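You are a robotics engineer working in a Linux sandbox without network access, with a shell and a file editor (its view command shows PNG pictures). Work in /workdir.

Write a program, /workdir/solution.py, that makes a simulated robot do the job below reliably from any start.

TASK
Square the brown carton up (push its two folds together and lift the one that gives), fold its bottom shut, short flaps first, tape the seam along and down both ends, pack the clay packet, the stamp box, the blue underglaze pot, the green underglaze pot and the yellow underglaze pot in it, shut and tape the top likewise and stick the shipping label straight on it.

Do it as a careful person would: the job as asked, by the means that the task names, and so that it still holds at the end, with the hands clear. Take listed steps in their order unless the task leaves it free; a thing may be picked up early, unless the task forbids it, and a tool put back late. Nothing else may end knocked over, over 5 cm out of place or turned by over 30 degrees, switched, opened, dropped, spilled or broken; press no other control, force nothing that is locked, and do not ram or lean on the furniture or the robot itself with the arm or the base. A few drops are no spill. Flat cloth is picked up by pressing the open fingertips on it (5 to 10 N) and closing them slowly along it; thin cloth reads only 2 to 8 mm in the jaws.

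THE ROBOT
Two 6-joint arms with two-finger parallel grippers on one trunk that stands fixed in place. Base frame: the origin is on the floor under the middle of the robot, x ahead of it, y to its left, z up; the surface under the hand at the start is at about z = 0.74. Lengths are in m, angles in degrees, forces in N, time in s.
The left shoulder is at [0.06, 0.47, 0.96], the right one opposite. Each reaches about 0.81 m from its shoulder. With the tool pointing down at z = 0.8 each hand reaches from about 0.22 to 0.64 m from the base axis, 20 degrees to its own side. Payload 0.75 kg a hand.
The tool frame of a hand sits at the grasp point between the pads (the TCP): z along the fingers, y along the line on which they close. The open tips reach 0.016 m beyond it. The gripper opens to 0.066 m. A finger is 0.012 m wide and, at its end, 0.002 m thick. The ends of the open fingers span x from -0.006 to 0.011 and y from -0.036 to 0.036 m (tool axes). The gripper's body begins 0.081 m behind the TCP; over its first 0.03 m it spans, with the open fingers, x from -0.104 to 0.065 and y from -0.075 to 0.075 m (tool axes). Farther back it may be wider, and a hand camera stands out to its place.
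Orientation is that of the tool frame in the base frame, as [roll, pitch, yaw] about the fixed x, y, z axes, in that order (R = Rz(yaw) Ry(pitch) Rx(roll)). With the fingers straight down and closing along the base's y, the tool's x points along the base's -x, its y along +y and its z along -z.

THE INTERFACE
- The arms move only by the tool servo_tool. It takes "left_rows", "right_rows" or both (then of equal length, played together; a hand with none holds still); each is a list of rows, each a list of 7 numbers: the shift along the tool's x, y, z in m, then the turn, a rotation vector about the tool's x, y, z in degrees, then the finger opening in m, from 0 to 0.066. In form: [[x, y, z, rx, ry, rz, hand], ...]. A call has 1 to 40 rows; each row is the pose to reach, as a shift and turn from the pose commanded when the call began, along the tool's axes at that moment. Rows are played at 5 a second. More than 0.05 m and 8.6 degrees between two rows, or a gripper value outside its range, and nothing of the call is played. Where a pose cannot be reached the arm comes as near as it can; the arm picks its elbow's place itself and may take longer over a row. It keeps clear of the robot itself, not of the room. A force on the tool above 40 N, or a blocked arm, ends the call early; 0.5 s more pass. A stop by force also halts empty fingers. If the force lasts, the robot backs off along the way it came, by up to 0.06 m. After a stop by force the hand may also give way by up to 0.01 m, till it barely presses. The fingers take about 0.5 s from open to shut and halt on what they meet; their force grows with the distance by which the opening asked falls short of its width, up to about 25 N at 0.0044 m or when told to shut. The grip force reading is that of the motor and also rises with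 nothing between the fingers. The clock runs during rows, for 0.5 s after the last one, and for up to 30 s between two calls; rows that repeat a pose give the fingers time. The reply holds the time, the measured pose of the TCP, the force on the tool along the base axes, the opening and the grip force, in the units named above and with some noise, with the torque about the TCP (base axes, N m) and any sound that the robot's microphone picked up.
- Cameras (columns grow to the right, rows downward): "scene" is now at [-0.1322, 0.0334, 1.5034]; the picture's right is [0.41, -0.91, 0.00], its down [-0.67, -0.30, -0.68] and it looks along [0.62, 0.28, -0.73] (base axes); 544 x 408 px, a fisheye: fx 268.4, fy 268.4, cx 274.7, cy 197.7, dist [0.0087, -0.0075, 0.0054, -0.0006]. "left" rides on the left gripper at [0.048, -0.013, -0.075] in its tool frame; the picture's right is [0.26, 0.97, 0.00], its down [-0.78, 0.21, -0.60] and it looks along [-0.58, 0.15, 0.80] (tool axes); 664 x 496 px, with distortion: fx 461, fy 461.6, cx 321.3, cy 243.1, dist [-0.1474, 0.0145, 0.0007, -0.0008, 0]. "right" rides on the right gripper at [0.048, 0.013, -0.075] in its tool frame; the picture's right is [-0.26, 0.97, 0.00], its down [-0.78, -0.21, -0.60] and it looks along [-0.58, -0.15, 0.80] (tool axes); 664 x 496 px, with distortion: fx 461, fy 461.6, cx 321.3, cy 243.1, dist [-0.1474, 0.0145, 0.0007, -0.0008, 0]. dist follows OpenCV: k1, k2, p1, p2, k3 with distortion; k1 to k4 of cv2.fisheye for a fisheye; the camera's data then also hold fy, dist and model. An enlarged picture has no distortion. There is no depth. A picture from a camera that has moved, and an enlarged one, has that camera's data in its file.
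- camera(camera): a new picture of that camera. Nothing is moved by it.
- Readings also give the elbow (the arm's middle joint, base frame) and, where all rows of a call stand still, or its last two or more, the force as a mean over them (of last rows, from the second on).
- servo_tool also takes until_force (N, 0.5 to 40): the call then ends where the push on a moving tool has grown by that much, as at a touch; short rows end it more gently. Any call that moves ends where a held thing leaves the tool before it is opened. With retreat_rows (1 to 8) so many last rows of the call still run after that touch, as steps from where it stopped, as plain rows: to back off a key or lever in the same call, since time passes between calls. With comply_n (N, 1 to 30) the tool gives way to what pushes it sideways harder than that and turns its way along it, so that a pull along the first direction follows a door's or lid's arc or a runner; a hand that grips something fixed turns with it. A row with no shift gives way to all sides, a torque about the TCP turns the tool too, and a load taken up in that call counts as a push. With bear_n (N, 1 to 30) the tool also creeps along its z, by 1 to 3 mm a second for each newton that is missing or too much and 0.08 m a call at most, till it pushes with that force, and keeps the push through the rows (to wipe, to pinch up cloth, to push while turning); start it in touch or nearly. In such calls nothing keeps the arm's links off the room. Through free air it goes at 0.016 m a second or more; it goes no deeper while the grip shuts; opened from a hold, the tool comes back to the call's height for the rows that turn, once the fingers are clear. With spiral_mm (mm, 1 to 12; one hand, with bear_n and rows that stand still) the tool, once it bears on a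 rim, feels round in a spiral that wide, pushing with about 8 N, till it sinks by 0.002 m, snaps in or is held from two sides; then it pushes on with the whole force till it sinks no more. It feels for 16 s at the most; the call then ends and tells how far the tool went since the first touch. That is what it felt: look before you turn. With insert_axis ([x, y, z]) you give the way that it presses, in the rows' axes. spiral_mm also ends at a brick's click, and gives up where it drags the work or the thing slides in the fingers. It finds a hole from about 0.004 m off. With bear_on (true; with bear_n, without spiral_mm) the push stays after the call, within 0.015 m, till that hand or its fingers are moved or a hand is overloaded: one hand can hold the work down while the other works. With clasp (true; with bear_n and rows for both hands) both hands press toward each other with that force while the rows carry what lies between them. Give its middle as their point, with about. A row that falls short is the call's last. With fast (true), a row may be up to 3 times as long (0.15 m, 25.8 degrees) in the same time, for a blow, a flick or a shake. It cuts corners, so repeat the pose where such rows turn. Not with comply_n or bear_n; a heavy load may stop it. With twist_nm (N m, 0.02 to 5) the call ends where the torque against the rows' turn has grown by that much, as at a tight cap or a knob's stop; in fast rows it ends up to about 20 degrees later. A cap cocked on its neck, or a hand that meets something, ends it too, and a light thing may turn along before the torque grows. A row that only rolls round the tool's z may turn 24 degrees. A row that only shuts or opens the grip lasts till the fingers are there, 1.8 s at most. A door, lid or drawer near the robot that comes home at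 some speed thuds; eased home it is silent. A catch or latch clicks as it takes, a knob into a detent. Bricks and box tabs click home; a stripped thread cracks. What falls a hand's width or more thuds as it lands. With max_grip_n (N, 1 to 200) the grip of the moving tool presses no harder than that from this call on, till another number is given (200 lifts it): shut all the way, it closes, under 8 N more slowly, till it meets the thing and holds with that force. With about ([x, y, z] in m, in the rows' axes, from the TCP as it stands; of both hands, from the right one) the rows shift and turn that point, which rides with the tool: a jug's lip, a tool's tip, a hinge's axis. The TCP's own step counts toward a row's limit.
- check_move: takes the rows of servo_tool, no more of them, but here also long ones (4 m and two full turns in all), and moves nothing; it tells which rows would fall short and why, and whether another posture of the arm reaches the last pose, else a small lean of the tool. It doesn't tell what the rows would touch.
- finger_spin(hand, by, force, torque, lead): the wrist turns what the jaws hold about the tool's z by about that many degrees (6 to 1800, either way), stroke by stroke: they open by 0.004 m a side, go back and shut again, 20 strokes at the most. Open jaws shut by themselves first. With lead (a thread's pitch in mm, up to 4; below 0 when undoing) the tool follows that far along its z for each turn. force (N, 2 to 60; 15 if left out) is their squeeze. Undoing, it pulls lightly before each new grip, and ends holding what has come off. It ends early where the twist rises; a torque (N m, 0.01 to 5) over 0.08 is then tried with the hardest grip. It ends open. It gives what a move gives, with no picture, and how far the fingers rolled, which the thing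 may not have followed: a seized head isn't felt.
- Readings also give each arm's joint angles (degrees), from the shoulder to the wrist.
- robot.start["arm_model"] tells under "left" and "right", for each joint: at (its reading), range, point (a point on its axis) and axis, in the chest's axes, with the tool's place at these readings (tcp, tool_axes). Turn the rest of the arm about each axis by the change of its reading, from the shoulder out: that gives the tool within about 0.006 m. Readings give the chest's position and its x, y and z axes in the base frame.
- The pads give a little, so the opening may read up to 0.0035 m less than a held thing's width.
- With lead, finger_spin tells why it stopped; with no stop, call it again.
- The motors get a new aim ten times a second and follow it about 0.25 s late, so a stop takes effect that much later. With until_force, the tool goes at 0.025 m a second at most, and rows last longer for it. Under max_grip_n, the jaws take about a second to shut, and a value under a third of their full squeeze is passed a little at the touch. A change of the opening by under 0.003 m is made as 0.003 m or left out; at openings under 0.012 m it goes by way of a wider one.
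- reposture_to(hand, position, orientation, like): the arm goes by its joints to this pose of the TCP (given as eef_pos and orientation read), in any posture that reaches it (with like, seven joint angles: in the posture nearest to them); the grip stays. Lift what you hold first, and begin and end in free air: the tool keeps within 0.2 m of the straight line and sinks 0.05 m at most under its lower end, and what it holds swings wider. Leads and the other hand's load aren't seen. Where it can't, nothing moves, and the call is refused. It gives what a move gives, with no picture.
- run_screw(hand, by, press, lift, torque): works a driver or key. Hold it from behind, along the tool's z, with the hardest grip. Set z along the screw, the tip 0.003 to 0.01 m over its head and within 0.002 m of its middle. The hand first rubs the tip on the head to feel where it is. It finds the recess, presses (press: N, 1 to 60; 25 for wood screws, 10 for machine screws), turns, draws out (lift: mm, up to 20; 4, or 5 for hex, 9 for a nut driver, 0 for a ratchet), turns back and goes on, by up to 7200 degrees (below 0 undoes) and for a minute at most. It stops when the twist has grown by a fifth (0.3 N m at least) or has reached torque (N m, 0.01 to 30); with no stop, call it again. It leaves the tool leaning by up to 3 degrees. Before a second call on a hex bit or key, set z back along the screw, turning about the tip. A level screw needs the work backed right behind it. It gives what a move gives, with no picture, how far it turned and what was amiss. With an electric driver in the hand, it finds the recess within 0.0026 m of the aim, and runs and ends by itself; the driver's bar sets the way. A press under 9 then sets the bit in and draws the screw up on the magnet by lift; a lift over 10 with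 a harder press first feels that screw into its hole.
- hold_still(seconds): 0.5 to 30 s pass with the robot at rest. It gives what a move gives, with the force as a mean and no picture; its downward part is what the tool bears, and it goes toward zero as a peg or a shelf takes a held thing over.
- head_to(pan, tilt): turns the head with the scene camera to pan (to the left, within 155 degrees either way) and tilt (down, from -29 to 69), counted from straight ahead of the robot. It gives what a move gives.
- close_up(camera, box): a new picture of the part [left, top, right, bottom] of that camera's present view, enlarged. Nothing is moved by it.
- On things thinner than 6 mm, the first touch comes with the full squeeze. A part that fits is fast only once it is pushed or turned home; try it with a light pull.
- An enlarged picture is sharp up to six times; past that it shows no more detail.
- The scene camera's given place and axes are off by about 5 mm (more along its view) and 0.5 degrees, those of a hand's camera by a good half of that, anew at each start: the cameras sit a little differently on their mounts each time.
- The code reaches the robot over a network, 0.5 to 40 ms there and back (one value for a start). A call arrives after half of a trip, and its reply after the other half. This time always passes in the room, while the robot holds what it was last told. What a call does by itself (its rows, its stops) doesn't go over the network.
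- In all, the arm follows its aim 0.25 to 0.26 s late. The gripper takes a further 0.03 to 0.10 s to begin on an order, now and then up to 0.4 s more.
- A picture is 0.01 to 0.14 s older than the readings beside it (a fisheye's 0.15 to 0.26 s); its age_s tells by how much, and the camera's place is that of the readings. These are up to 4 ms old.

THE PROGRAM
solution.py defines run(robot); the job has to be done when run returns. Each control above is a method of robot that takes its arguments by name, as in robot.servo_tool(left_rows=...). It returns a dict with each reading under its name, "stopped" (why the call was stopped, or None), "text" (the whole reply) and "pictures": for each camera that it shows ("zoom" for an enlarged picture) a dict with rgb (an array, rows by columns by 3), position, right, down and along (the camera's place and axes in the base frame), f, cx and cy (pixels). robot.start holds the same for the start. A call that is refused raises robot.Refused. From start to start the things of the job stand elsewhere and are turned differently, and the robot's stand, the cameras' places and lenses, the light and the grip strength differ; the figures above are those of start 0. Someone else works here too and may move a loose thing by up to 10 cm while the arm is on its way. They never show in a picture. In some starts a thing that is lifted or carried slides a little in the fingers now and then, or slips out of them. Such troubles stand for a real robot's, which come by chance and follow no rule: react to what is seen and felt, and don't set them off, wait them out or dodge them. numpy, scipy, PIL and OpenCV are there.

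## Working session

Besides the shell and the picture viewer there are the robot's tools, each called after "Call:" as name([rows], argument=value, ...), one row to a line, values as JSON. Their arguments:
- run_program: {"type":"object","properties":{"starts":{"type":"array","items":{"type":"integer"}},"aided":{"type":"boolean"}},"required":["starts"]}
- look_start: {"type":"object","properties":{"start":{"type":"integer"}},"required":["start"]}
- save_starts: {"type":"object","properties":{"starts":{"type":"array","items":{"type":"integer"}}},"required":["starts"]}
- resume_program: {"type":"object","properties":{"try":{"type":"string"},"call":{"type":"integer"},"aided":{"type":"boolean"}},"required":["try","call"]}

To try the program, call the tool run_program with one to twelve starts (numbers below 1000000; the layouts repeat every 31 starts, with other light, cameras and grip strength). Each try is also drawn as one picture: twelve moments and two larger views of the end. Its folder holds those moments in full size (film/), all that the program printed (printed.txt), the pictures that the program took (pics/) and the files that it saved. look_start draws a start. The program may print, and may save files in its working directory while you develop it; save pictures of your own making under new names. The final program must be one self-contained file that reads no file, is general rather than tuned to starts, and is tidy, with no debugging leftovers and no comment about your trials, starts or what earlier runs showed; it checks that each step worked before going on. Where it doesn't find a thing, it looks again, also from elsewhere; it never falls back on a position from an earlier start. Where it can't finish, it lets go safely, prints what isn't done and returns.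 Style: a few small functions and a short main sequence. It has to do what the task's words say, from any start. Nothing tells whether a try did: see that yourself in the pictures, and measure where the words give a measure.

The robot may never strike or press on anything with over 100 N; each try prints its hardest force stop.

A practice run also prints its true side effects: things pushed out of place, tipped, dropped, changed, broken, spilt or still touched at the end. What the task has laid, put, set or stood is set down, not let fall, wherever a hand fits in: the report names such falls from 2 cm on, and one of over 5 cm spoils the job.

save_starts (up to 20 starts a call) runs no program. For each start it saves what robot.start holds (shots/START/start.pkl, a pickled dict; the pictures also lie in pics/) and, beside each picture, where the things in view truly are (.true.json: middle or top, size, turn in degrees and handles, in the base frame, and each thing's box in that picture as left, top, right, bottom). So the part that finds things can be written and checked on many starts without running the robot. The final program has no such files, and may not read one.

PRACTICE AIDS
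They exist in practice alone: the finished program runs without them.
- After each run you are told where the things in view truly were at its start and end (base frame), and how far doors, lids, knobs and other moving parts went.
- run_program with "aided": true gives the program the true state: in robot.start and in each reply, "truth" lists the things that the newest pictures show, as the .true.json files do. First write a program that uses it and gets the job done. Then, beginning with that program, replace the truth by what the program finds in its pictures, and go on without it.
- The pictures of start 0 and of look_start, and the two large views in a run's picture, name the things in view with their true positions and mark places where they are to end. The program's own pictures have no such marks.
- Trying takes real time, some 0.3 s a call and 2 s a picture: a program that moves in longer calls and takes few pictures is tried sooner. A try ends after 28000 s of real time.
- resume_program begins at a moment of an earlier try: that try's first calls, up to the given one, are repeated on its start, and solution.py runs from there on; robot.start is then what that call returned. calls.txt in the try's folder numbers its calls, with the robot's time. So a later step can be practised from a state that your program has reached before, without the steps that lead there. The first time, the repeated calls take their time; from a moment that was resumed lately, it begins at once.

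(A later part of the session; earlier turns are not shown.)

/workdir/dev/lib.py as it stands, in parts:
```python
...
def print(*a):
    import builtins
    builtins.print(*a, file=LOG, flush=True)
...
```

```bash
cd /workdir && python3 - <<'E'
import glob
for d in sorted(glob.glob('runs/17[78]_start*')):
    L=[l.split() for l in open(d+'/calls.txt') if l.strip() and l.split()[0].isdigit()]
    t=[float(l[1]) for l in L]; n=[l[3] for l in L]
    out=[]
    for i in range(1,len(L)):
        if n[i]=='camera' and i>40:
            j=i+1; ds=[]
            while j<len(L) and n[j]=='servo_tool': ds.append(round(t[j]-t[j-1],1)); j+=1
            out.append((i+1,ds[:9],len(ds),n[j] if j<len(L) else ''))
    odd=[o for o in out if not (o[2] in (4,11) and o[3]=='close_up')]
    print(d[5:],len(L))
    for o in odd: print('    ',o)
E
```

```text
177_start199 530
     (44, [0.9, 2.2, 1.8, 1.5, 2.9, 1.5, 1.8, 1.2, 1.5], 11, 'camera')
     (56, [0.9, 2.2, 1.7, 1.5, 3.6, 1.5, 1.3, 1.2, 1.5], 11, 'camera')
     (68, [0.8, 2.2, 1.7, 1.5, 3.0, 1.5, 1.5, 1.1, 1.5], 11, 'camera')
     (80, [0.9, 2.5, 1.7, 1.6, 3.1, 1.6, 1.3, 1.2, 1.5], 11, 'camera')
     (255, [1.0, 4.9], 2, 'close_up')
     (498, [1.5, 5.1], 2, 'close_up')
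177_start200 555
     (53, [0.8, 2.3, 1.7, 1.6, 2.2, 1.5, 1.7, 1.2, 1.5], 11, 'camera')
     (65, [1.0, 2.3, 1.7, 1.5, 2.8, 1.5, 1.9, 1.1, 1.5], 11, 'camera')
     (77, [1.2, 0.8, 0.9], 3, 'camera')
     (89, [1.0, 2.3, 1.7, 1.5, 2.8, 1.5, 1.4, 1.1, 1.5], 11, 'camera')
     (101, [0.8, 2.3, 1.7, 1.6, 2.8, 1.5, 1.4, 1.1, 1.6], 11, 'camera')
     (278, [0.9, 5.0], 2, 'close_up')
     (523, [1.6, 5.0], 2, 'close_up')
177_start201 542
     (44, [0.8, 2.3, 1.7, 1.5, 2.8, 1.6, 1.4, 1.1, 1.6], 11, 'camera')
     (56, [1.0, 2.2, 1.7, 1.6, 4.2, 1.5, 1.5, 1.1, 1.6], 11, 'camera')
     (76, [0.9, 2.3, 1.7, 1.6, 3.2, 1.6, 1.4, 1.1, 1.5], 11, 'camera')
     (88, [0.8, 2.3, 1.7, 1.6, 3.4, 1.5, 1.4, 1.2, 1.5], 11, 'camera')
     (265, [1.2, 5.0], 2, 'close_up')
     (510, [1.6, 5.0], 2, 'close_up')
177_start202 534
     (44, [1.0, 2.2, 1.7, 1.6, 3.2, 1.6, 1.3, 2.0, 1.5], 11, 'camera')
     (56, [1.0, 2.2, 1.8, 1.5, 3.8, 1.5, 1.3, 2.0, 1.5], 11, 'camera')
     (68, [0.8, 2.2, 1.8, 1.5, 2.8, 1.5, 1.8, 1.2, 1.5], 11, 'camera')
     (80, [1.0, 2.2, 1.8, 1.5, 2.4, 1.5, 1.5, 1.1, 1.6], 11, 'camera')
     (257, [1.1, 5.0], 2, 'close_up')
     (502, [1.5, 5.1], 2, 'close_up')
177_start203 534
     (44, [1.1, 2.2, 1.7, 1.6, 3.7, 1.6, 1.3, 1.2, 1.5], 11, 'camera')
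     (56, [0.8, 2.3, 1.7, 1.5, 4.0, 1.5, 1.4, 1.2, 1.5], 11, 'camera')
     (68, [1.0, 2.2, 1.7, 1.6, 4.0, 1.5, 1.4, 1.1, 1.5], 11, 'camera')
     (80, [1.0, 2.2, 1.8, 1.5, 3.4, 1.5, 1.8, 1.1, 1.6], 11, 'camera')
     (257, [0.9, 5.0], 2, 'close_up')
     (502, [1.4, 5.1], 2, 'close_up')
177_start204 561
     (44, [0.8, 2.2, 1.7, 1.6, 4.6, 1.5, 1.4, 1.2, 1.5], 11, 'camera')
     (56, [1.0, 2.3, 1.7, 1.6, 3.4, 1.5, 1.5, 1.1, 1.6], 11, 'camera')
     (68, [1.0, 2.5, 1.7, 1.7, 3.8, 1.5, 1.5, 1.1, 1.6], 11, 'camera')
     (80, [0.9, 2.4, 1.7, 1.7, 6.2, 1.6, 1.4, 1.2, 1.7], 11, 'camera')
     (280, [1.0, 5.1], 2, 'close_up')
     (400, [1.7, 2.6, 1.5], 3, 'camera')
     (529, [1.4, 5.0], 2, 'close_up')
177_start205 533
     (43, [1.0, 2.2, 1.7, 1.6, 2.5, 1.5, 1.4, 1.1, 1.6], 11, 'camera')
     (55, [0.9, 2.3, 1.7, 1.6, 3.4, 1.5, 1.4, 1.2, 1.6], 11, 'camera')
     (67, [0.9, 2.2, 1.7, 1.6, 3.6, 1.5, 1.4, 1.2, 1.5], 11, 'camera')
     (79, [0.9, 2.3, 1.7, 1.6, 3.4, 1.5, 1.5, 1.1, 1.6], 11, 'camera')
     (256, [1.1, 5.1], 2, 'close_up')
     (501, [1.4, 5.0], 2, 'close_up')
177_start206 562
     (52, [0.9, 2.2, 1.7, 1.5, 3.2, 1.5, 1.4, 1.2, 1.5], 11, 'camera')
     (64, [0.9, 2.3, 1.7, 1.5, 3.0, 1.5, 1.5, 1.1, 1.5], 11, 'camera')
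     (76, [1.0, 2.2, 1.7, 1.5, 3.6, 1.5, 1.4, 1.2, 1.5], 11, 'camera')
     (88, [0.8, 2.2, 1.8, 1.5, 3.2, 1.5, 1.4, 1.1, 1.5], 11, 'camera')
     (287, [0.9, 5.0], 2, 'close_up')
     (530, [1.4, 5.0], 2, 'close_up')
177_start207 562
     (44, [0.8, 2.2, 1.7, 1.6, 1.1, 1.4, 0.9, 3.6], 8, 'close_up')
     (56, [0.8, 2.2, 1.8, 1.5, 4.2, 1.5, 1.4, 1.2, 1.5], 11, 'camera')
     (68, [0.9, 2.3, 1.7, 1.5, 3.7, 1.5, 1.4, 1.2, 1.5], 11, 'camera')
     (80, [1.1, 2.2, 1.8, 1.5, 3.6, 1.5, 1.5, 1.1, 1.6], 11, 'camera')
     (92, [0.9, 2.3, 1.8, 1.5, 6.0, 1.5, 1.4, 1.1, 1.7], 11, 'camera')
     (285, [0.9, 5.1], 2, 'close_up')
     (530, [1.5, 5.0], 2, 'close_up')
177_start208 531
     (42, [1.0, 2.2, 1.7, 1.6, 3.0, 1.6, 1.3, 1.2, 1.5], 11, 'camera')
     (54, [0.8, 2.3, 1.7, 1.6, 3.2, 1.5, 1.5, 1.1, 1.6], 11, 'camera')
     (66, [0.9, 2.3, 1.8, 1.5, 3.0, 1.6, 1.4, 1.2, 1.5], 11, 'camera')
     (78, [1.0, 2.3, 1.7, 1.6, 2.4, 1.5, 1.5, 1.1, 1.7], 11, 'camera')
     (256, [1.0, 5.0], 2, 'close_up')
     (499, [1.4, 4.9], 2, 'close_up')
177_start209 556
     (44, [0.9, 2.3, 2.5, 1.5, 2.8, 1.6, 1.4, 1.1, 1.6], 11, 'camera')
     (56, [1.2, 0.8, 0.9], 3, 'camera')
     (68, [0.9, 2.4, 1.7, 1.6, 3.4, 1.5, 1.3, 1.2, 1.5], 11, 'camera')
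     (80, [0.9, 2.3, 1.7, 1.6, 4.0, 1.5, 1.7, 1.2, 1.5], 11, 'camera')
     (92, [0.9, 2.3, 1.7, 1.6, 3.1, 1.6, 1.5, 1.1, 1.6], 11, 'camera')
     (279, [1.2, 5.0], 2, 'close_up')
     (524, [1.6, 5.1], 2, 'close_up')
177_start210 534
     (43, [1.0, 2.1, 1.7, 1.6, 2.2, 1.5, 1.4, 1.2, 1.5], 11, 'camera')
     (55, [0.9, 2.2, 1.7, 1.5, 2.8, 1.5, 1.4, 1.1, 1.5], 11, 'camera')
     (67, [1.0, 2.2, 1.8, 1.5, 2.4, 1.5, 1.3, 1.2, 1.5], 11, 'camera')
     (79, [0.9, 2.2, 1.7, 1.5, 3.4, 1.5, 1.5, 1.1, 1.5], 11, 'camera')
     (257, [0.9, 5.0], 2, 'close_up')
     (502, [1.6, 5.1], 2, 'close_up')
178_start211 535
     (45, [0.9, 2.3, 1.7, 1.5, 3.6, 1.5, 1.4, 1.1, 1.5], 11, 'camera')
     (57, [0.8, 2.4, 1.7, 1.5, 3.4, 1.5, 1.5, 1.1, 1.5], 11, 'camera')
     (69, [1.0, 2.2, 1.7, 1.5, 3.6, 1.5, 1.5, 1.1, 1.5], 11, 'camera')
     (81, [1.1, 2.3, 1.8, 1.6, 3.0, 1.5, 1.4, 1.1, 1.5], 11, 'camera')
     (258, [1.1, 5.0], 2, 'close_up')
     (503, [1.3, 5.0], 2, 'close_up')
178_start212 534
     (43, [1.0, 2.2, 1.8, 1.5, 2.8, 1.6, 1.8, 1.1, 1.6], 11, 'camera')
     (55, [0.9, 2.3, 1.7, 1.5, 2.4, 1.6, 1.3, 2.0, 1.6], 11, 'camera')
     (67, [0.9, 2.3, 1.7, 1.5, 3.0, 1.5, 1.9, 1.2, 1.5], 11, 'camera')
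     (79, [0.8, 2.3, 1.7, 1.5, 2.3, 1.5, 1.4, 1.2, 1.5], 11, 'camera')
     (257, [1.3, 5.0], 2, 'close_up')
     (502, [1.6, 5.0], 2, 'close_up')
178_start213 534
     (44, [0.9, 2.3, 1.7, 1.5, 2.6, 1.5, 1.4, 1.1, 1.5], 11, 'camera')
     (56, [1.1, 2.2, 1.7, 1.6, 2.8, 1.6, 1.3, 1.2, 1.5], 11, 'camera')
     (68, [1.2, 2.3, 1.8, 1.5, 3.8, 1.5, 1.4, 1.1, 1.5], 11, 'camera')
     (80, [0.9, 2.2, 1.7, 1.6, 2.8, 1.5, 1.4, 1.1, 1.6], 11, 'camera')
     (258, [1.0, 5.0], 2, 'close_up')
     (503, [1.6, 5.0], 2, 'close_up')
178_start214 549
     (44, [0.8, 2.2, 1.7, 1.5, 3.6, 1.5, 1.4, 1.2, 1.5], 11, 'camera')
     (56, [0.8, 2.2, 1.8, 1.5, 4.4, 1.5, 1.7, 1.1, 1.5], 11, 'camera')
     (68, [1.0, 2.3, 1.7, 1.5, 3.2, 1.5, 1.4, 1.1, 1.5], 11, 'camera')
     (80, [1.1, 2.2, 1.8, 1.7, 2.6, 1.5, 1.4, 1.1, 1.5], 11, 'camera')
     (272, [0.9, 5.0], 2, 'close_up')
     (517, [1.3, 5.1], 2, 'close_up')
178_start215 536
     (42, [0.9, 2.3, 1.7, 1.6, 2.4, 1.7, 1.8, 1.1, 1.6], 11, 'camera')
     (54, [0.8, 2.2, 1.7, 1.5, 3.0, 1.6, 1.8, 1.1, 1.6], 11, 'camera')
     (66, [1.2, 1.0, 1.1], 3, 'camera')
     (70, [1.2, 0.9, 1.0], 3, 'camera')
     (74, [0.9, 2.3, 1.8, 1.5, 2.8, 1.6, 1.4, 1.6, 1.5], 11, 'camera')
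     (86, [0.9, 2.2, 1.8, 1.5, 3.0, 1.6, 1.4, 2.0, 1.5], 11, 'camera')
     (261, [1.1, 5.0], 2, 'close_up')
     (504, [1.5, 5.1], 2, 'close_up')
178_start216 546
     (44, [0.9, 2.3, 1.7, 1.7, 2.2, 1.5, 1.4, 1.2, 1.6], 11, 'camera')
     (56, [0.8, 2.2, 1.8, 1.5, 3.2, 1.6, 1.4, 1.1, 1.6], 11, 'camera')
     (68, [0.8, 2.3, 1.7, 1.6, 1.9, 1.6, 1.5, 1.1, 1.6], 11, 'camera')
     (80, [0.9, 2.2, 1.8, 1.5, 3.0, 1.5, 1.5, 1.2, 1.5], 11, 'camera')
     (258, [1.2, 5.0], 2, 'close_up')
     (330, [0.8, 2.2, 1.8, 1.3, 2.4, 0.9, 1.1], 7, 'close_up')
     (514, [1.6, 4.8], 2, 'close_up')
178_start217 545
     (45, [0.9, 2.2, 1.7, 1.6, 3.7, 1.6, 1.3, 1.1, 1.6], 11, 'camera')
     (57, [0.9, 2.2, 1.7, 1.6, 3.0, 1.5, 1.4, 1.1, 1.6], 11, 'camera')
     (69, [1.0, 2.2, 1.9, 1.5, 2.8, 1.5, 1.4, 1.2, 1.5], 11, 'camera')
     (81, [1.0, 2.3, 1.7, 1.5, 3.6, 1.5, 1.9, 1.1, 1.5], 11, 'camera')
     (93, [0.8, 2.2, 1.1, 1.6, 1.3, 3.7], 6, 'close_up')
     (268, [1.1, 5.0], 2, 'close_up')
     (513, [1.5, 5.2], 2, 'close_up')
178_start218 549
     (44, [0.8, 2.2, 1.8, 1.6, 2.5, 1.6, 1.4, 1.1, 1.6], 11, 'camera')
     (56, [0.8, 2.3, 1.8, 1.5, 3.0, 1.6, 1.4, 1.1, 1.6], 11, 'camera')
     (68, [0.8, 2.3, 1.8, 1.5, 2.7, 1.5, 1.5, 1.1, 1.5], 11, 'camera')
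     (80, [1.0, 2.2, 1.8, 1.5, 2.5, 1.5, 1.4, 1.2, 1.5], 11, 'camera')
     (272, [1.2, 5.0], 2, 'close_up')
     (517, [1.6, 5.0], 2, 'close_up')
178_start219 573
     (45, [0.9, 2.2, 1.7, 1.6, 3.7, 1.6, 1.8, 1.1, 1.6], 11, 'camera')
     (57, [0.9, 2.3, 1.7, 1.5, 3.2, 1.5, 1.8, 1.1, 1.5], 11, 'camera')
     (69, [0.8, 2.2, 1.7, 1.6, 3.4, 1.5, 1.4, 1.1, 1.5], 11, 'camera')
     (81, [1.0, 2.5, 1.7, 1.5, 3.8, 1.5, 1.5, 1.1, 1.5], 11, 'camera')
     (93, [0.8, 2.3, 1.7, 2.6, 1.1, 1.5, 1.0, 3.9], 8, 'close_up')
     (270, [1.0, 5.0], 2, 'close_up')
     (342, [0.8, 2.1, 1.8, 2.1, 1.1, 1.1, 0.9, 1.4], 8, 'close_up')
     (355, [0.8, 2.2, 1.8, 2.8, 1.2, 0.7, 0.9, 1.5], 8, 'close_up')
     (541, [1.5, 5.0], 2, 'close_up')
178_start220 542
     (44, [1.0, 2.2, 1.7, 1.6, 3.3, 1.6, 1.4, 1.1, 1.6], 11, 'camera')
     (56, [1.0, 2.2, 1.7, 1.5, 3.4, 1.6, 1.7, 1.1, 1.5], 11, 'camera')
     (68, [0.8, 2.3, 1.7, 1.5, 4.0, 1.5, 1.5, 1.1, 1.5], 11, 'camera')
     (80, [0.9, 2.3, 1.7, 1.5, 3.0, 1.5, 1.7, 1.1, 1.5], 11, 'camera')
     (265, [1.0, 5.0], 2, 'close_up')
     (510, [1.6, 5.0], 2, 'close_up')
178_start221 605
     (42, [0.9, 2.3, 1.8, 1.5, 2.6, 1.5, 1.5, 1.1, 1.6], 11, 'camera')
     (54, [0.9, 2.3, 1.8, 1.5, 3.2, 1.6, 1.5, 1.2, 1.5], 11, 'camera')
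     (66, [0.9, 2.2, 1.8, 1.6, 3.2, 1.5, 1.8, 1.2, 1.5], 11, 'camera')
     (78, [0.9, 2.2, 1.8, 1.5, 2.4, 1.6, 1.6, 1.1, 1.6], 11, 'camera')
     (255, [0.9, 5.1], 2, 'close_up')
     (573, [1.4, 5.0], 2, 'close_up')
178_start228 550
     (43, [0.9, 2.2, 1.7, 1.5, 3.0, 1.5, 1.4, 2.0, 1.5], 11, 'camera')
     (55, [0.8, 2.2, 1.8, 1.5, 2.5, 1.6, 1.5, 1.1, 1.5], 11, 'camera')
     (67, [0.9, 2.2, 1.7, 1.6, 3.5, 1.6, 1.4, 1.1, 1.5], 11, 'camera')
     (79, [0.9, 2.2, 1.8, 1.5, 2.5, 1.6, 1.4, 1.1, 1.5], 16, 'close_up')
     (273, [0.9, 5.0], 2, 'close_up')
     (518, [1.7, 5.0], 2, 'close_up')
```

```bash
cd /workdir && cmp solution.py dev/old/final_r177.py && cat > solution.py <<'E'
def run(robot):
    s = robot.start
    print('stopped:', s.get('stopped'))
    print(s['text'][:900])
E
```

```text
(no output)
```

Call:
resume_program(try="177_start207", call=48)

```text
start 207: the program ran to its end; ended at 110 s after 0 calls; force stops 0; side effects: clay packet was let fall 5 cm into its place; picture: runs/179_start207/film.png
truly, at the start (base frame, m): brown carton middle [0.469, -0.26, 0.742], turned -88.0 degrees; clay packet middle [0.362, 0.066, 0.759], turned 47.0 degrees; brown carton inside top [0.419, -0.262, 0.818], turned -88.0 degrees; stamp box middle [0.623, -0.131, 0.756], turned 47.0 degrees; blue underglaze pot middle [0.469, -0.029, 0.763], turned -80.0 degrees; green underglaze pot middle [0.464, 0.092, 0.763], turned -90.0 degrees; yellow underglaze pot middle [0.319, -0.051, 0.763], turned 22.0 degrees; shipping label middle [0.553, 0.03, 0.815], turned -86.0 degrees; brown carton front bottom flap middle [0.375, -0.264, 0.742], turned to 0.0 degrees (shut 90.0, open 0.0); brown carton left bottom flap middle [0.377, -0.229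, 0.748], turned to 0.0 degrees (shut 90.0, open 0.0); brown carton back bottom flap middle [0.381, -0.414, 0.751], turned to 0.0 degrees (shut 90.0, open 0.0); brown carton left wall middle [0.467, -0.225, 0.748], turned to 2.0 degrees (shut 90.0, open 0.0); brown carton back wall middle [0.474, -0.41, 0.751], turned to 178.0 degrees (shut 90.0, open 0.0); brown carton left top flap middle [0.557, -0.222, 0.748], turned to 0.0 degrees (shut 90.0, open 0.0); brown carton front top flap middle [0.562, -0.257, 0.742], turned to 0.0 degrees (shut 90.0, open 0.0); brown carton back top flap middle [0.568, -0.407, 0.751], turned to 0.0 degrees (shut 90.0, open 0.0)
truly, at the end (base frame, m): brown carton middle [0.469, -0.26, 0.742], turned -88.0 degrees; clay packet middle [0.359, 0.069, 0.759], turned 51.0 degrees; brown carton inside top [0.419, -0.262, 0.818], turned -88.0 degrees; stamp box middle [0.623, -0.131, 0.756], turned 47.0 degrees; blue underglaze pot middle [0.469, -0.029, 0.763], turned -80.0 degrees; green underglaze pot middle [0.464, 0.092, 0.763], turned -90.0 degrees; yellow underglaze pot middle [0.319, -0.051, 0.763], turned 22.0 degrees; shipping label middle [0.553, 0.03, 0.815], turned -86.0 degrees; label feeder middle [0.579, 0.032, 0.777], turned -86.0 degrees; brown carton left bottom flap middle [0.377, -0.229, 0.748], turned to 0.0 degrees (shut 90.0, open 0.0); brown carton left wall middle [0.467, -0.225, 0.748], turned to 2.0 degrees (shut 90.0, open 0.0); brown carton back bottom flap middle [0.381, -0.414, 0.751], turned to 0.0 degrees (shut 90.0, open 0.0); brown carton front bottom flap middle [0.375, -0.264, 0.742], turned to 0.0 degrees (shut 90.0, open 0.0); middle mould piece middle [0.5, 0.379, 0.779], turned -85.0 degrees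; brown carton left top flap middle [0.557, -0.222, 0.748], turned to 0.0 degrees (shut 90.0, open 0.0); brown carton back wall middle [0.474, -0.41, 0.751], turned to 178.0 degrees (shut 90.0, open 0.0)
truly, parts that move: brown carton front bottom flap turns from 90 (shut) to 0 (open) degrees: 0 at the start, 0 to 0 on the way, 0 at the end; brown carton left bottom flap turns from 90 (shut) to 0 (open) degrees: 0 at the start, 0 to 0 on the way, 0 at the end; brown carton back bottom flap turns from 90 (shut) to 0 (open) degrees: 0 at the start, 0 to 0 on the way, 0 at the end; brown carton left wall turns from 90 (shut) to 0 (open) degrees: 2 at the start, 2 to 2 on the way, 2 at the end; brown carton back wall turns from 90 (shut) to 0 (open) degrees: 178 at the start, 178 to 178 on the way, 178 at the end; brown carton left top flap turns from 90 (shut) to 0 (open) degrees: 0 at the start, 0 to 0 on the way, 0 at the end; brown carton front top flap turns from 90 (shut) to 0 (open) degrees: 0 at the start, 0 to 0 on the way, 0 at the end; brown carton back top flap turns from 90 (shut) to 0 (open) degrees: 0 at the start, 0 to 0 on the way, 0 at the end
stopped: stopped in row 5 (left hand): the held thing left the tool; the commanded pose is now the measured one
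t: 109.8
left_eef_pos: [0.3662, 0.0686, 0.8786]
left_orientation: [179.2, -1.5, 134.3]
left_contact_force: [-0.4, -0.2, -3.4]
left_torque: [-0.01, -0.05, -0.02]
left_width: 0.0371
left_finger_force: 0.1
left_joint angles: [52.9, 35.9, 0.0, 71.5, -0.6, 74.2, 7.3]
left_elbow: [0.195, 0.291, 1.1678]
right_eef_pos: [0.2985, -0.4693, 1.083]
right_orientation: [179.4, 0.4, 179.6]
right_contact_force: [0.9, -0.7, -0.6]
right_torque: [-0.02, -0.03, 0.01]
right_width: 0.066
right_finger_force: 0.2
right_joint angles: [-0.4, -22.9, 0.0, 108.5, 0.6, 94.0, 0.0]
right_elbow: [-0.0021, -0.4702, 1.2592]
left joints allow a turn about the tool's z of: [180.0, -160.0]
chest position: [-0.0, 0.0, 0.9602]
chest axes: [[1.0, 0.0, 0.0], [0.0, 1.0, 0.0], [0.0, 0.0, 1.0]]
head pan, tilt: [-8.0, 51.9]
stopped in row 5 (left hand): the held thing left the tool; the commanded pose is now the measured one
```

Call:
resume_program(try="178_start219", call=97)

```text
start 219: the program ran to its end; ended at 195 s after 0 calls; force stops 0; side effects: none; picture: runs/180_start219/film.png
truly, at the start (base frame, m): brown carton middle [0.481, -0.156, 0.742], turned -82.0 degrees; clay packet middle [0.501, 0.221, 0.759], turned 177.0 degrees; brown carton inside top [0.431, -0.163, 0.818], turned -82.0 degrees; stamp box middle [0.509, 0.056, 0.756], turned -89.0 degrees; blue underglaze pot middle [0.349, 0.126, 0.763], turned -142.0 degrees; green underglaze pot middle [0.418, 0.014, 0.763], turned -58.0 degrees; yellow underglaze pot middle [0.426, 0.182, 0.763], turned 85.0 degrees; shipping label middle [0.616, 0.2, 0.815], turned -93.0 degrees; brown carton left bottom flap middle [0.387, -0.133, 0.748], turned to 0.0 degrees (shut 90.0, open 0.0); brown carton front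 bottom flap middle [0.388, -0.169, 0.742], turned to 0.0 degrees (shut 90.0, open 0.0); brown carton left wall middle [0.476, -0.121, 0.748], turned to 2.0 degrees (shut 90.0, open 0.0); label feeder middle [0.642, 0.199, 0.777], turned -93.0 degrees; brown carton back bottom flap middle [0.408, -0.317, 0.751], turned to 0.0 degrees (shut 90.0, open 0.0); brown carton left top flap middle [0.565, -0.109, 0.748], turned to 0.0 degrees (shut 90.0, open 0.0); brown carton back wall middle [0.501, -0.304, 0.751], turned to 178.0 degrees (shut 90.0, open 0.0); brown carton front top flap middle [0.573, -0.143, 0.742], turned to 0.0 degrees (shut 90.0, open 0.0)
truly, at the end (base frame, m): brown carton middle [0.481, -0.156, 0.742], turned -82.0 degrees; clay packet middle [0.279, 0.451, 0.759], turned -92.0 degrees; brown carton inside top [0.431, -0.163, 0.818], turned -82.0 degrees; stamp box middle [0.502, 0.058, 0.756], turned -89.0 degrees; blue underglaze pot middle [0.28, 0.54, 0.763], turned -143.0 degrees; green underglaze pot middle [0.361, 0.45, 0.763], turned -59.0 degrees; yellow underglaze pot middle [0.339, 0.542, 0.763], turned 83.0 degrees; shipping label middle [0.616, 0.2, 0.815], turned -93.0 degrees; brown carton left top flap middle [0.565, -0.109, 0.748], turned to 0.0 degrees (shut 90.0, open 0.0); brown carton left wall middle [0.476, -0.121, 0.748], turned to 2.0 degrees (shut 90.0, open 0.0); label feeder middle [0.642, 0.199, 0.777], turned -93.0 degrees; brown carton left bottom flap middle [0.387, -0.133, 0.748], turned to 0.0 degrees (shut 90.0, open 0.0); brown carton front bottom flap middle [0.388, -0.169, 0.742], turned to 0.0 degrees (shut 90.0, open 0.0); leaflet middle [0.772, -0.198, 0.873], turned -77.0 degrees; brown carton back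 top flap middle [0.594, -0.291, 0.751], turned to 0.0 degrees (shut 90.0, open 0.0); brown carton back wall middle [0.501, -0.304, 0.751], turned to 178.0 degrees (shut 90.0, open 0.0)
truly, parts that move: brown carton left bottom flap turns from 90 (shut) to 0 (open) degrees: 0 at the start, 0 to 0 on the way, 0 at the end; brown carton front bottom flap turns from 90 (shut) to 0 (open) degrees: 0 at the start, 0 to 0 on the way, 0 at the end; brown carton left wall turns from 90 (shut) to 0 (open) degrees: 2 at the start, 2 to 2 on the way, 2 at the end; brown carton back bottom flap turns from 90 (shut) to 0 (open) degrees: 0 at the start, 0 to 0 on the way, 0 at the end; brown carton left top flap turns from 90 (shut) to 0 (open) degrees: 0 at the start, 0 to 0 on the way, 0 at the end; brown carton back wall turns from 90 (shut) to 0 (open) degrees: 178 at the start, 178 to 178 on the way, 178 at the end; brown carton front top flap turns from 90 (shut) to 0 (open) degrees: 0 at the start, 0 to 0 on the way, 0 at the end; brown carton back top flap turns from 90 (shut) to 0 (open) degrees: 0 at the start, 0 to 0 on the way, 0 at the end
stopped: stopped in row 5 (left hand): the held thing left the tool; the commanded pose is now the measured one
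t: 195.2
left_eef_pos: [0.5003, 0.0506, 0.8602]
left_orientation: [-179.4, 17.4, -175.3]
left_contact_force: [1.2, -2.9, -0.2]
left_torque: [0.06, 0.05, 0.02]
left_width: 0.0
left_finger_force: 0.1
left_joint angles: [48.0, 51.7, 0.0, 47.6, -14.2, 70.1, 56.2]
left_elbow: [0.2421, 0.2681, 1.099]
right_eef_pos: [0.3024, -0.4679, 1.0833]
right_orientation: [179.2, 0.7, 179.6]
right_contact_force: [0.6, 0.5, -0.2]
right_torque: [0.0, 0.02, -0.02]
right_width: 0.0659
right_finger_force: 0.0
right_joint angles: [-0.2, -22.4, 0.0, 108.0, 0.8, 93.7, 0.2]
right_elbow: [0.001, -0.47, 1.26]
left joints allow a turn about the tool's z of: [230.0, -110.0]
chest position: [0.0, -0.0001, 0.9601]
chest axes: [[1.0, 0.0, 0.0], [0.0, 1.0, 0.0], [0.0, 0.0, 1.0]]
head pan, tilt: [-8.1, 51.9]
stopped in row 5 (left hand): the held thing left the tool; the commanded pose is now the measured one
```

Call:
resume_program(try="178_start219", call=346)

```text
start 219: the program ran to its end; ended at 747 s after 0 calls; force stops 0; side effects: carton right top is still touched; set stamps is still touched; picture: runs/181_start219/film.png
truly, at the start (base frame, m): brown carton middle [0.481, -0.156, 0.742], turned -82.0 degrees; clay packet middle [0.501, 0.221, 0.759], turned 177.0 degrees; brown carton inside top [0.431, -0.163, 0.818], turned -82.0 degrees; stamp box middle [0.509, 0.056, 0.756], turned -89.0 degrees; blue underglaze pot middle [0.349, 0.126, 0.763], turned -142.0 degrees; green underglaze pot middle [0.418, 0.014, 0.763], turned -58.0 degrees; yellow underglaze pot middle [0.426, 0.182, 0.763], turned 85.0 degrees; shipping label middle [0.616, 0.2, 0.815], turned -93.0 degrees; brown carton left bottom flap middle [0.387, -0.133, 0.748], turned to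 0.0 degrees (shut 90.0, open 0.0); brown carton front bottom flap middle [0.388, -0.169, 0.742], turned to 0.0 degrees (shut 90.0, open 0.0); brown carton left wall middle [0.476, -0.121, 0.748], turned to 2.0 degrees (shut 90.0, open 0.0); label feeder middle [0.642, 0.199, 0.777], turned -93.0 degrees; brown carton back bottom flap middle [0.408, -0.317, 0.751], turned to 0.0 degrees (shut 90.0, open 0.0); brown carton left top flap middle [0.565, -0.109, 0.748], turned to 0.0 degrees (shut 90.0, open 0.0); brown carton back wall middle [0.501, -0.304, 0.751], turned to 178.0 degrees (shut 90.0, open 0.0); brown carton front top flap middle [0.573, -0.143, 0.742], turned to 0.0 degrees (shut 90.0, open 0.0)
truly, at the end (base frame, m): brown carton middle [0.45, 0.062, 0.798], turned -93.0 degrees; clay packet middle [0.384, 0.02, 0.767], turned -91.0 degrees; brown carton inside top [0.373, 0.066, 0.749], turned -93.0 degrees; stamp box middle [0.303, 0.364, 0.957], turned -93.0 degrees; blue underglaze pot middle [0.28, 0.54, 0.763], turned -143.0 degrees; green underglaze pot middle [0.361, 0.45, 0.763], turned -59.0 degrees; yellow underglaze pot middle [0.339, 0.542, 0.763], turned 83.0 degrees; shipping label middle [0.616, 0.2, 0.815], turned -93.0 degrees; brown carton right top flap middle [0.367, -0.077, 0.875], turned to -49.3 degrees (shut 90.0, open 0.0); brown carton right wall middle [0.367, -0.049, 0.799], turned to 87.4 degrees (shut 90.0, open 0.0); brown carton right bottom flap middle [0.368, -0.011, 0.747], turned to 89.7 degrees (shut 90.0, open 0.0); brown carton back top flap middle [0.29, 0.064, 0.891], turned to -8.6 degrees (shut 90.0, open 0.0); brown carton back wall middle [0.296, 0.063, 0.798], turned to 92.6 degrees (shut 90.0, open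 0.0); brown carton front top flap middle [0.486, 0.061, 0.864], turned to -75.8 degrees (shut 90.0, open 0.0); brown carton left top flap middle [0.378, 0.204, 0.874], turned to -49.6 degrees (shut 90.0, open 0.0); brown carton back bottom flap middle [0.334, 0.061, 0.742], turned to 89.8 degrees (shut 90.0, open 0.0)
truly, parts that move: brown carton left bottom flap turns from 90 (shut) to 0 (open) degrees: 0 at the start, -3.2 to 153.6 on the way, 89.8 at the end; brown carton front bottom flap turns from 90 (shut) to 0 (open) degrees: 0 at the start, -34.4 to 90.4 on the way, 90 at the end; brown carton left wall turns from 90 (shut) to 0 (open) degrees: 2 at the start, 2 to 135 on the way, 87.4 at the end; brown carton back bottom flap turns from 90 (shut) to 0 (open) degrees: 0 at the start, -33 to 90.5 on the way, 89.8 at the end; brown carton left top flap turns from 90 (shut) to 0 (open) degrees: 0 at the start, -86.8 to 0.4 on the way, -49.6 at the end; brown carton back wall turns from 90 (shut) to 0 (open) degrees: 178 at the start, 45 to 178 on the way, 92.6 at the end; brown carton front top flap turns from 90 (shut) to 0 (open) degrees: 0 at the start, -129.3 to 4.1 on the way, -75.8 at the end; brown carton back top flap turns from 90 (shut) to 0 (open) degrees: 0 at the start, -31.9 to 2.2 on the way, -8.6 at the end
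stopped: None
t: 747.3
left_eef_pos: [0.2994, 0.3639, 0.9645]
left_orientation: [178.1, 1.7, -177.8]
left_contact_force: [-1.3, -0.3, -3.8]
left_torque: [-0.06, 0.02, -0.01]
left_width: 0.0489
left_finger_force: 16.6
left_joint angles: [25.7, -15.5, 0.0, 125.2, -2.6, 69.8, 28.8]
left_elbow: [0.0391, 0.4801, 1.265]
right_eef_pos: [0.3775, -0.0876, 0.887]
right_orientation: [128.2, 0.5, 179.3]
right_contact_force: [0.8, 0.9, -0.2]
right_torque: [-0.16, 0.06, -0.03]
right_width: 0.0023
right_finger_force: 33.0
right_joint angles: [35.6, 22.1, 0.0, 111.0, 78.3, 40.1, -25.2]
right_elbow: [0.196, -0.372, 1.216]
left joints allow a turn about the tool's z of: [200.0, -140.0]
chest position: [0.0, -0.0001, 0.9601]
chest axes: [[1.0, 0.0, 0.0], [0.0, 1.0, 0.0], [0.0, 0.0, 1.0]]
head pan, tilt: [-8.1, 51.9]
```

Call:
resume_program(try="178_start219", call=359)

```text
start 219: the program ran to its end; ended at 764 s after 0 calls; force stops 0; side effects: carton right top is still touched; set stamps was dropped, not set down; stamp box was let fall 20 cm into its place; picture: runs/182_start219/film.png
truly, at the start (base frame, m): brown carton middle [0.481, -0.156, 0.742], turned -82.0 degrees; clay packet middle [0.501, 0.221, 0.759], turned 177.0 degrees; brown carton inside top [0.431, -0.163, 0.818], turned -82.0 degrees; stamp box middle [0.509, 0.056, 0.756], turned -89.0 degrees; blue underglaze pot middle [0.349, 0.126, 0.763], turned -142.0 degrees; green underglaze pot middle [0.418, 0.014, 0.763], turned -58.0 degrees; yellow underglaze pot middle [0.426, 0.182, 0.763], turned 85.0 degrees; shipping label middle [0.616, 0.2, 0.815], turned -93.0 degrees; brown carton left bottom flap middle [0.387, -0.133, 0.748], turned to 0.0 degrees (shut 90.0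, open 0.0); brown carton front bottom flap middle [0.388, -0.169, 0.742], turned to 0.0 degrees (shut 90.0, open 0.0); brown carton left wall middle [0.476, -0.121, 0.748], turned to 2.0 degrees (shut 90.0, open 0.0); label feeder middle [0.642, 0.199, 0.777], turned -93.0 degrees; brown carton back bottom flap middle [0.408, -0.317, 0.751], turned to 0.0 degrees (shut 90.0, open 0.0); brown carton left top flap middle [0.565, -0.109, 0.748], turned to 0.0 degrees (shut 90.0, open 0.0); brown carton back wall middle [0.501, -0.304, 0.751], turned to 178.0 degrees (shut 90.0, open 0.0); brown carton front top flap middle [0.573, -0.143, 0.742], turned to 0.0 degrees (shut 90.0, open 0.0)
truly, at the end (base frame, m): brown carton middle [0.45, 0.062, 0.799], turned -93.0 degrees; clay packet middle [0.384, 0.02, 0.767], turned -91.0 degrees; brown carton inside top [0.373, 0.066, 0.749], turned -93.0 degrees; stamp box middle [0.303, 0.364, 0.756], turned -93.0 degrees; blue underglaze pot middle [0.28, 0.54, 0.763], turned -143.0 degrees; green underglaze pot middle [0.361, 0.45, 0.763], turned -59.0 degrees; yellow underglaze pot middle [0.339, 0.542, 0.763], turned 83.0 degrees; shipping label middle [0.616, 0.2, 0.815], turned -93.0 degrees; brown carton right top flap middle [0.367, -0.077, 0.876], turned to -49.5 degrees (shut 90.0, open 0.0); brown carton right wall middle [0.367, -0.049, 0.799], turned to 87.4 degrees (shut 90.0, open 0.0); brown carton right bottom flap middle [0.368, -0.011, 0.747], turned to 89.7 degrees (shut 90.0, open 0.0); brown carton back top flap middle [0.29, 0.064, 0.891], turned to -8.7 degrees (shut 90.0, open 0.0); brown carton back wall middle [0.296, 0.063, 0.798], turned to 92.6 degrees (shut 90.0, open 0.0); brown carton front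 top flap middle [0.486, 0.061, 0.864], turned to -75.7 degrees (shut 90.0, open 0.0); brown carton back bottom flap middle [0.334, 0.061, 0.742], turned to 89.7 degrees (shut 90.0, open 0.0); brown carton front bottom flap middle [0.412, 0.064, 0.743], turned to 90.0 degrees (shut 90.0, open 0.0)
truly, parts that move: brown carton left bottom flap turns from 90 (shut) to 0 (open) degrees: 0 at the start, 0 to 0 on the way, 0 at the end; brown carton front bottom flap turns from 90 (shut) to 0 (open) degrees: 0 at the start, 0 to 90 on the way, 90 at the end; brown carton left wall turns from 90 (shut) to 0 (open) degrees: 2 at the start, 2 to 2 on the way, 2 at the end; brown carton back bottom flap turns from 90 (shut) to 0 (open) degrees: 0 at the start, 0 to 89.8 on the way, 89.7 at the end; brown carton left top flap turns from 90 (shut) to 0 (open) degrees: 0 at the start, -49.6 to 0 on the way, -49.6 at the end; brown carton back wall turns from 90 (shut) to 0 (open) degrees: 178 at the start, 92.6 to 178 on the way, 92.6 at the end; brown carton front top flap turns from 90 (shut) to 0 (open) degrees: 0 at the start, -75.8 to 0 on the way, -75.7 at the end; brown carton right top flap turns from 90 (shut) to 0 (open) degrees: -49.3 at the start, -49.5 to -49.3 on the way, -49.5 at the end
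stopped: None
t: 763.6
left_eef_pos: [0.2815, 0.3588, 1.0384]
left_orientation: [178.7, 2.8, 173.8]
left_contact_force: [-1.5, -0.8, -3.1]
left_torque: [-0.07, 0.01, 0.08]
left_width: 0.0
left_finger_force: 0.1
left_joint angles: [28.5, -22.3, 0.0, 116.6, -2.3, 83.7, 22.4]
left_elbow: [0.0081, 0.4981, 1.26]
right_eef_pos: [0.3777, -0.0876, 0.8873]
right_orientation: [128.1, 0.5, 179.2]
right_contact_force: [0.7, 0.7, -0.2]
right_torque: [-0.14, 0.06, -0.03]
right_width: 0.0023
right_finger_force: 33.0
right_joint angles: [35.6, 22.0, 0.0, 111.0, 78.3, 40.1, -25.2]
right_elbow: [0.196, -0.372, 1.216]
left joints allow a turn about the tool's z of: [190.0, -150.0]
chest position: [0.0, -0.0001, 0.9601]
chest axes: [[1.0, 0.0, 0.0], [0.0, 1.0, 0.0], [0.0, 0.0, 1.0]]
head pan, tilt: [-8.1, 51.9]
```

```bash
cd /workdir && cp dev/old/final_r177.py solution.py && cmp solution.py runs/178_start221/solution.py && echo restored
```

```text
restored
```

```bash
cd /workdir; cmp solution.py dev/old/final_r177.py && echo final-in-place; awk '$1==48' runs/177_start207/calls.txt; awk '$1==97||$1==345||$1==346||$1==358||$1==359' runs/178_start219/calls.txt; echo; awk '$1==345||$1==346||$1==358||$1==359' runs/182_start219/calls.txt 2>/dev/null; ls -ld --time-style=full-iso runs/177_start199/solution.py runs/177_start210/film.png runs/178_start211/solution.py runs/178_start211/pics/000_left.png runs/178_start228/film.png runs/178_start221/film.png dev/old/final_r177.py; ls runs | sed 's/.*start//' | sort -n | uniq | tail -30 | tr '\n' ' '
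```

```text
final-in-place
48 109.8 s servo_tool
97 195.2 s servo_tool
345 744.7 s servo_tool
346 746.8 s servo_tool
358 760.4 s servo_tool
359 763.2 s servo_tool

345 744.7 s servo_tool
346 747.3 s servo_tool
358 761.3 s servo_tool
359 763.6 s servo_tool
-rw-r--r-- 1 agent agent  113909 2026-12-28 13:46:01.108540244 +0000 dev/old/final_r177.py
-rw-r--r-- 1 agent agent  113909 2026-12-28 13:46:27.362736020 +0000 runs/177_start199/solution.py
-rw-r--r-- 1 agent agent 1232061 1970-01-01 00:00:00.000000000 +0000 runs/177_start210/film.png
-rw-r--r-- 1 agent agent  380773 1970-01-01 00:00:00.000000000 +0000 runs/178_start211/pics/000_left.png
-rw-r--r-- 1 agent agent  113909 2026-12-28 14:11:56.285787029 +0000 runs/178_start211/solution.py
-rw-r--r-- 1 agent agent 1196093 1970-01-01 00:00:00.000000000 +0000 runs/178_start221/film.png
-rw-r--r-- 1 agent agent 1210832 1970-01-01 00:00:00.000000000 +0000 runs/178_start228/film.png
209 210 211 212 213 214 215 216 217 218 219 220 221 228 1010 1021 1027 1030 1040 1060 1077 1081 1089 1090 1094 1099 1102 1104 1105 1113 
```

Call:
run_program(starts=[222,223,224,225,226,227,229,230,231,232,233,234])

```text
start 222: the program ran to its end; ended at 1119 s after 535 calls; force stops 0; side effects: none; picture: runs/183_start222/film.png
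truly, at the start (base frame, m): clay packet middle [0.54, 0.319, 0.759], turned -61.0 degrees; brown carton inside top [0.339, -0.114, 0.818], turned -81.0 degrees; stamp box middle [0.465, 0.139, 0.756], turned -99.0 degrees; blue underglaze pot middle [0.369, 0.176, 0.763], turned -87.0 degrees; green underglaze pot middle [0.318, 0.311, 0.763], turned 55.0 degrees; yellow underglaze pot middle [0.404, 0.058, 0.763], turned -6.0 degrees; shipping label middle [0.574, 0.174, 0.815], turned -92.0 degrees; brown carton left bottom flap middle [0.294, -0.086, 0.748], turned to 0.0 degrees (shut 90.0, open 0.0); brown carton front bottom flap middle [0.295, -0.121, 0.742], turned to 0.0 degrees (shut 90.0, open 0.0); brown carton left wall middle [0.382, -0.071, 0.748], turned to 2.0 degrees (shut 90.0, open 0.0); brown carton back bottom flap middle [0.319, -0.269, 0.751], turned to 0.0 degrees (shut 90.0, open 0.0); brown carton back wall middle [0.412, -0.254, 0.751], turned to 178.0 degrees (shut 90.0, open 0.0); brown carton left top flap middle [0.471, -0.057, 0.748], turned to 0.0 degrees (shut 90.0, open 0.0); label feeder middle [0.6, 0.173, 0.777], turned -92.0 degrees; brown carton front top flap middle [0.481, -0.091, 0.742], turned to 0.0 degrees (shut 90.0, open 0.0); brown carton back top flap middle [0.505, -0.239, 0.751], turned to 0.0 degrees (shut 90.0, open 0.0)
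truly, at the end (base frame, m): brown carton middle [0.446, -0.048, 0.797], turned -39.0 degrees; yellow underglaze pot middle [0.388, -0.101, 0.766], turned 45.0 degrees; shipping label middle [0.419, -0.093, 0.855], turned -129.0 degrees; red tape gun middle [0.452, -0.477, 0.769], turned 9.0 degrees; middle mould piece middle [0.5, 0.578, 0.779], turned -85.0 degrees; middle mould piece middle [0.435, 0.663, 0.779], turned -98.0 degrees; brown carton back top flap middle [0.379, -0.142, 0.853], turned to 90.1 degrees (shut 90.0, open 0.0); brown carton back wall middle [0.355, -0.171, 0.797], turned to 92.5 degrees (shut 90.0, open 0.0); brown carton right top flap middle [0.457, -0.157, 0.849], turned to 90.5 degrees (shut 90.0, open 0.0); pressure block middle [0.545, 0.665, 0.775], turned -86.0 degrees; red wedge middle [0.425, 0.786, 0.797], turned -90.0 degrees; brown carton right wall middle [0.487, -0.18, 0.797], turned to 87.5 degrees (shut 90.0, open 0.0)
truly, parts that move: brown carton left bottom flap turns from 90 (shut) to 0 (open) degrees: 0 at the start, -2.5 to 153.6 on the way, 89.7 at the end; brown carton front bottom flap turns from 90 (shut) to 0 (open) degrees: 0 at the start, -32.6 to 90.4 on the way, 90 at the end; brown carton left wall turns from 90 (shut) to 0 (open) degrees: 2 at the start, 2 to 135 on the way, 87.5 at the end; brown carton back bottom flap turns from 90 (shut) to 0 (open) degrees: 0 at the start, -34.3 to 90.5 on the way, 90 at the end; brown carton back wall turns from 90 (shut) to 0 (open) degrees: 178 at the start, 45 to 178 on the way, 92.5 at the end; brown carton left top flap turns from 90 (shut) to 0 (open) degrees: 0 at the start, -84.6 to 155.2 on the way, 93.5 at the end; brown carton front top flap turns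 from 90 (shut) to 0 (open) degrees: 0 at the start, -118.4 to 90.4 on the way, 90.4 at the end; brown carton back top flap turns from 90 (shut) to 0 (open) degrees: 0 at the start, -33.5 to 90.4 on the way, 90.1 at the end

start 223: the program ran to its end; ended at 1112 s after 542 calls; force stops 0; side effects: none; picture: runs/183_start223/film.png
truly, at the start (base frame, m): brown carton middle [0.409, -0.134, 0.742], turned -70.0 degrees; clay packet middle [0.486, 0.18, 0.759], turned -129.0 degrees; brown carton inside top [0.362, -0.15, 0.818], turned -70.0 degrees; stamp box middle [0.43, 0.047, 0.756], turned -86.0 degrees; blue underglaze pot middle [0.298, 0.125, 0.763], turned 48.0 degrees; green underglaze pot middle [0.39, 0.123, 0.763], turned -71.0 degrees; yellow underglaze pot middle [0.332, 0.046, 0.763], turned 60.0 degrees; shipping label middle [0.587, 0.101, 0.815], turned -87.0 degrees; brown carton front bottom flap middle [0.32, -0.165, 0.742], turned to 0.0 degrees (shut 90.0, open 0.0); brown carton left bottom flap middle [0.312, -0.131, 0.748], turned to 0.0 degrees (shut 90.0, open 0.0); brown carton left wall middle [0.397, -0.101, 0.748], turned to 2.0 degrees (shut 90.0, open 0.0); brown carton back bottom flap middle [0.371, -0.307, 0.751], turned to 0.0 degrees (shut 90.0, open 0.0); brown carton back wall middle [0.459, -0.275, 0.751], turned to 178.0 degrees (shut 90.0, open 0.0); brown carton left top flap middle [0.481, -0.07, 0.748], turned to 0.0 degrees (shut 90.0, open 0.0); brown carton front top flap middle [0.497, -0.102, 0.742], turned to 0.0 degrees (shut 90.0, open 0.0); brown carton back top flap middle [0.547, -0.243, 0.751], turned to 0.0 degrees (shut 90.0, open 0.0)
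truly, at the end (base frame, m): brown carton middle [0.434, -0.041, 0.797], turned -41.0 degrees; yellow underglaze pot middle [0.372, -0.094, 0.766], turned 113.0 degrees; shipping label middle [0.401, -0.079, 0.855], turned -133.0 degrees; middle mould piece middle [0.435, 0.563, 0.779], turned -98.0 degrees; middle mould piece middle [0.5, 0.478, 0.779], turned -85.0 degrees; red wedge middle [0.425, 0.686, 0.797], turned -90.0 degrees; red tape gun middle [0.487, -0.489, 0.769], turned 13.0 degrees; pressure block middle [0.545, 0.565, 0.775], turned -86.0 degrees; brown carton back top flap middle [0.362, -0.131, 0.853], turned to 90.2 degrees (shut 90.0, open 0.0); brown carton right top flap middle [0.44, -0.15, 0.848], turned to 91.3 degrees (shut 90.0, open 0.0); brown carton back wall middle [0.336, -0.16, 0.797], turned to 92.0 degrees (shut 90.0, open 0.0); slip funnel middle [0.425, 0.737, 0.769], turned -90.0 degrees; brown carton right wall middle [0.469, -0.174, 0.797], turned to 88.0 degrees (shut 90.0, open 0.0)
truly, parts that move: brown carton front bottom flap turns from 90 (shut) to 0 (open) degrees: 0 at the start, -30 to 90.8 on the way, 90 at the end; brown carton left bottom flap turns from 90 (shut) to 0 (open) degrees: 0 at the start, -1.5 to 154.7 on the way, 89.7 at the end; brown carton left wall turns from 90 (shut) to 0 (open) degrees: 2 at the start, 2 to 135 on the way, 88 at the end; brown carton back bottom flap turns from 90 (shut) to 0 (open) degrees: 0 at the start, -29.2 to 90.6 on the way, 90 at the end; brown carton back wall turns from 90 (shut) to 0 (open) degrees: 178 at the start, 45 to 178 on the way, 92 at the end; brown carton left top flap turns from 90 (shut) to 0 (open) degrees: 0 at the start, -84.5 to 156.1 on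 the way, 94.1 at the end; brown carton front top flap turns from 90 (shut) to 0 (open) degrees: 0 at the start, -126.4 to 90.5 on the way, 90.4 at the end; brown carton back top flap turns from 90 (shut) to 0 (open) degrees: 0 at the start, -30.4 to 90.7 on the way, 90.2 at the end

start 224: the program ran to its end; ended at 1119 s after 537 calls; force stops 0; side effects: none; picture: runs/183_start224/film.png
truly, at the start (base frame, m): brown carton middle [0.389, -0.074, 0.742], turned -76.0 degrees; clay packet middle [0.452, 0.282, 0.759], turned 64.0 degrees; brown carton inside top [0.341, -0.086, 0.818], turned -76.0 degrees; stamp box middle [0.468, 0.152, 0.756], turned 127.0 degrees; blue underglaze pot middle [0.366, 0.25, 0.763], turned 90.0 degrees; green underglaze pot middle [0.338, 0.159, 0.763], turned 139.0 degrees; yellow underglaze pot middle [0.324, 0.318, 0.763], turned -26.0 degrees; shipping label middle [0.59, 0.271, 0.815], turned -68.0 degrees; brown carton left bottom flap middle [0.294, -0.061, 0.748], turned to 0.0 degrees (shut 90.0, open 0.0); brown carton left wall middle [0.381, -0.04, 0.748], turned to 2.0 degrees (shut 90.0, open 0.0); brown carton front bottom flap middle [0.298, -0.096, 0.742], turned to 0.0 degrees (shut 90.0, open 0.0); brown carton back bottom flap middle [0.333, -0.242, 0.751], turned to 0.0 degrees (shut 90.0, open 0.0); brown carton back wall middle [0.424, -0.22, 0.751], turned to 178.0 degrees (shut 90.0, open 0.0); brown carton left top flap middle [0.468, -0.019, 0.748], turned to 0.0 degrees (shut 90.0, open 0.0); brown carton front top flap middle [0.48, -0.052, 0.742], turned to 0.0 degrees (shut 90.0, open 0.0); brown carton back top flap middle [0.516, -0.198, 0.751], turned to 0.0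 degrees (shut 90.0, open 0.0)
truly, at the end (base frame, m): brown carton middle [0.447, -0.048, 0.797], turned -42.0 degrees; yellow underglaze pot middle [0.387, -0.097, 0.766], turned 24.0 degrees; shipping label middle [0.419, -0.087, 0.855], turned -133.0 degrees; middle mould piece middle [0.5, 0.579, 0.779], turned -85.0 degrees; red tape gun middle [0.495, -0.429, 0.769], turned -9.0 degrees; middle mould piece middle [0.435, 0.664, 0.779], turned -98.0 degrees; brown carton back top flap middle [0.375, -0.139, 0.853], turned to 90.2 degrees (shut 90.0, open 0.0); brown carton right top flap middle [0.453, -0.158, 0.849], turned to 90.9 degrees (shut 90.0, open 0.0); brown carton back wall middle [0.35, -0.167, 0.797], turned to 92.4 degrees (shut 90.0, open 0.0); pressure block middle [0.545, 0.665, 0.775], turned -86.0 degrees; brown carton right wall middle [0.482, -0.182, 0.797], turned to 87.6 degrees (shut 90.0, open 0.0); red wedge middle [0.425, 0.786, 0.797], turned -90.0 degrees
truly, parts that move: brown carton left bottom flap turns from 90 (shut) to 0 (open) degrees: 0 at the start, -0.6 to 152.7 on the way, 89.7 at the end; brown carton left wall turns from 90 (shut) to 0 (open) degrees: 2 at the start, 2 to 135 on the way, 87.6 at the end; brown carton front bottom flap turns from 90 (shut) to 0 (open) degrees: 0 at the start, -32.7 to 91 on the way, 90 at the end; brown carton back bottom flap turns from 90 (shut) to 0 (open) degrees: 0 at the start, -32.4 to 90.7 on the way, 89.9 at the end; brown carton back wall turns from 90 (shut) to 0 (open) degrees: 178 at the start, 45 to 178 on the way, 92.4 at the end; brown carton left top flap turns from 90 (shut) to 0 (open) degrees: 0 at the start, -87.2 to 156.2 on the way, 94.2 at the end;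 brown carton front top flap turns from 90 (shut) to 0 (open) degrees: 0 at the start, -127 to 90.4 on the way, 90.4 at the end; brown carton back top flap turns from 90 (shut) to 0 (open) degrees: 0 at the start, -33.8 to 90.7 on the way, 90.2 at the end

start 225: the program ran to its end; ended at 1111 s after 532 calls; force stops 0; side effects: none; picture: runs/183_start225/film.png
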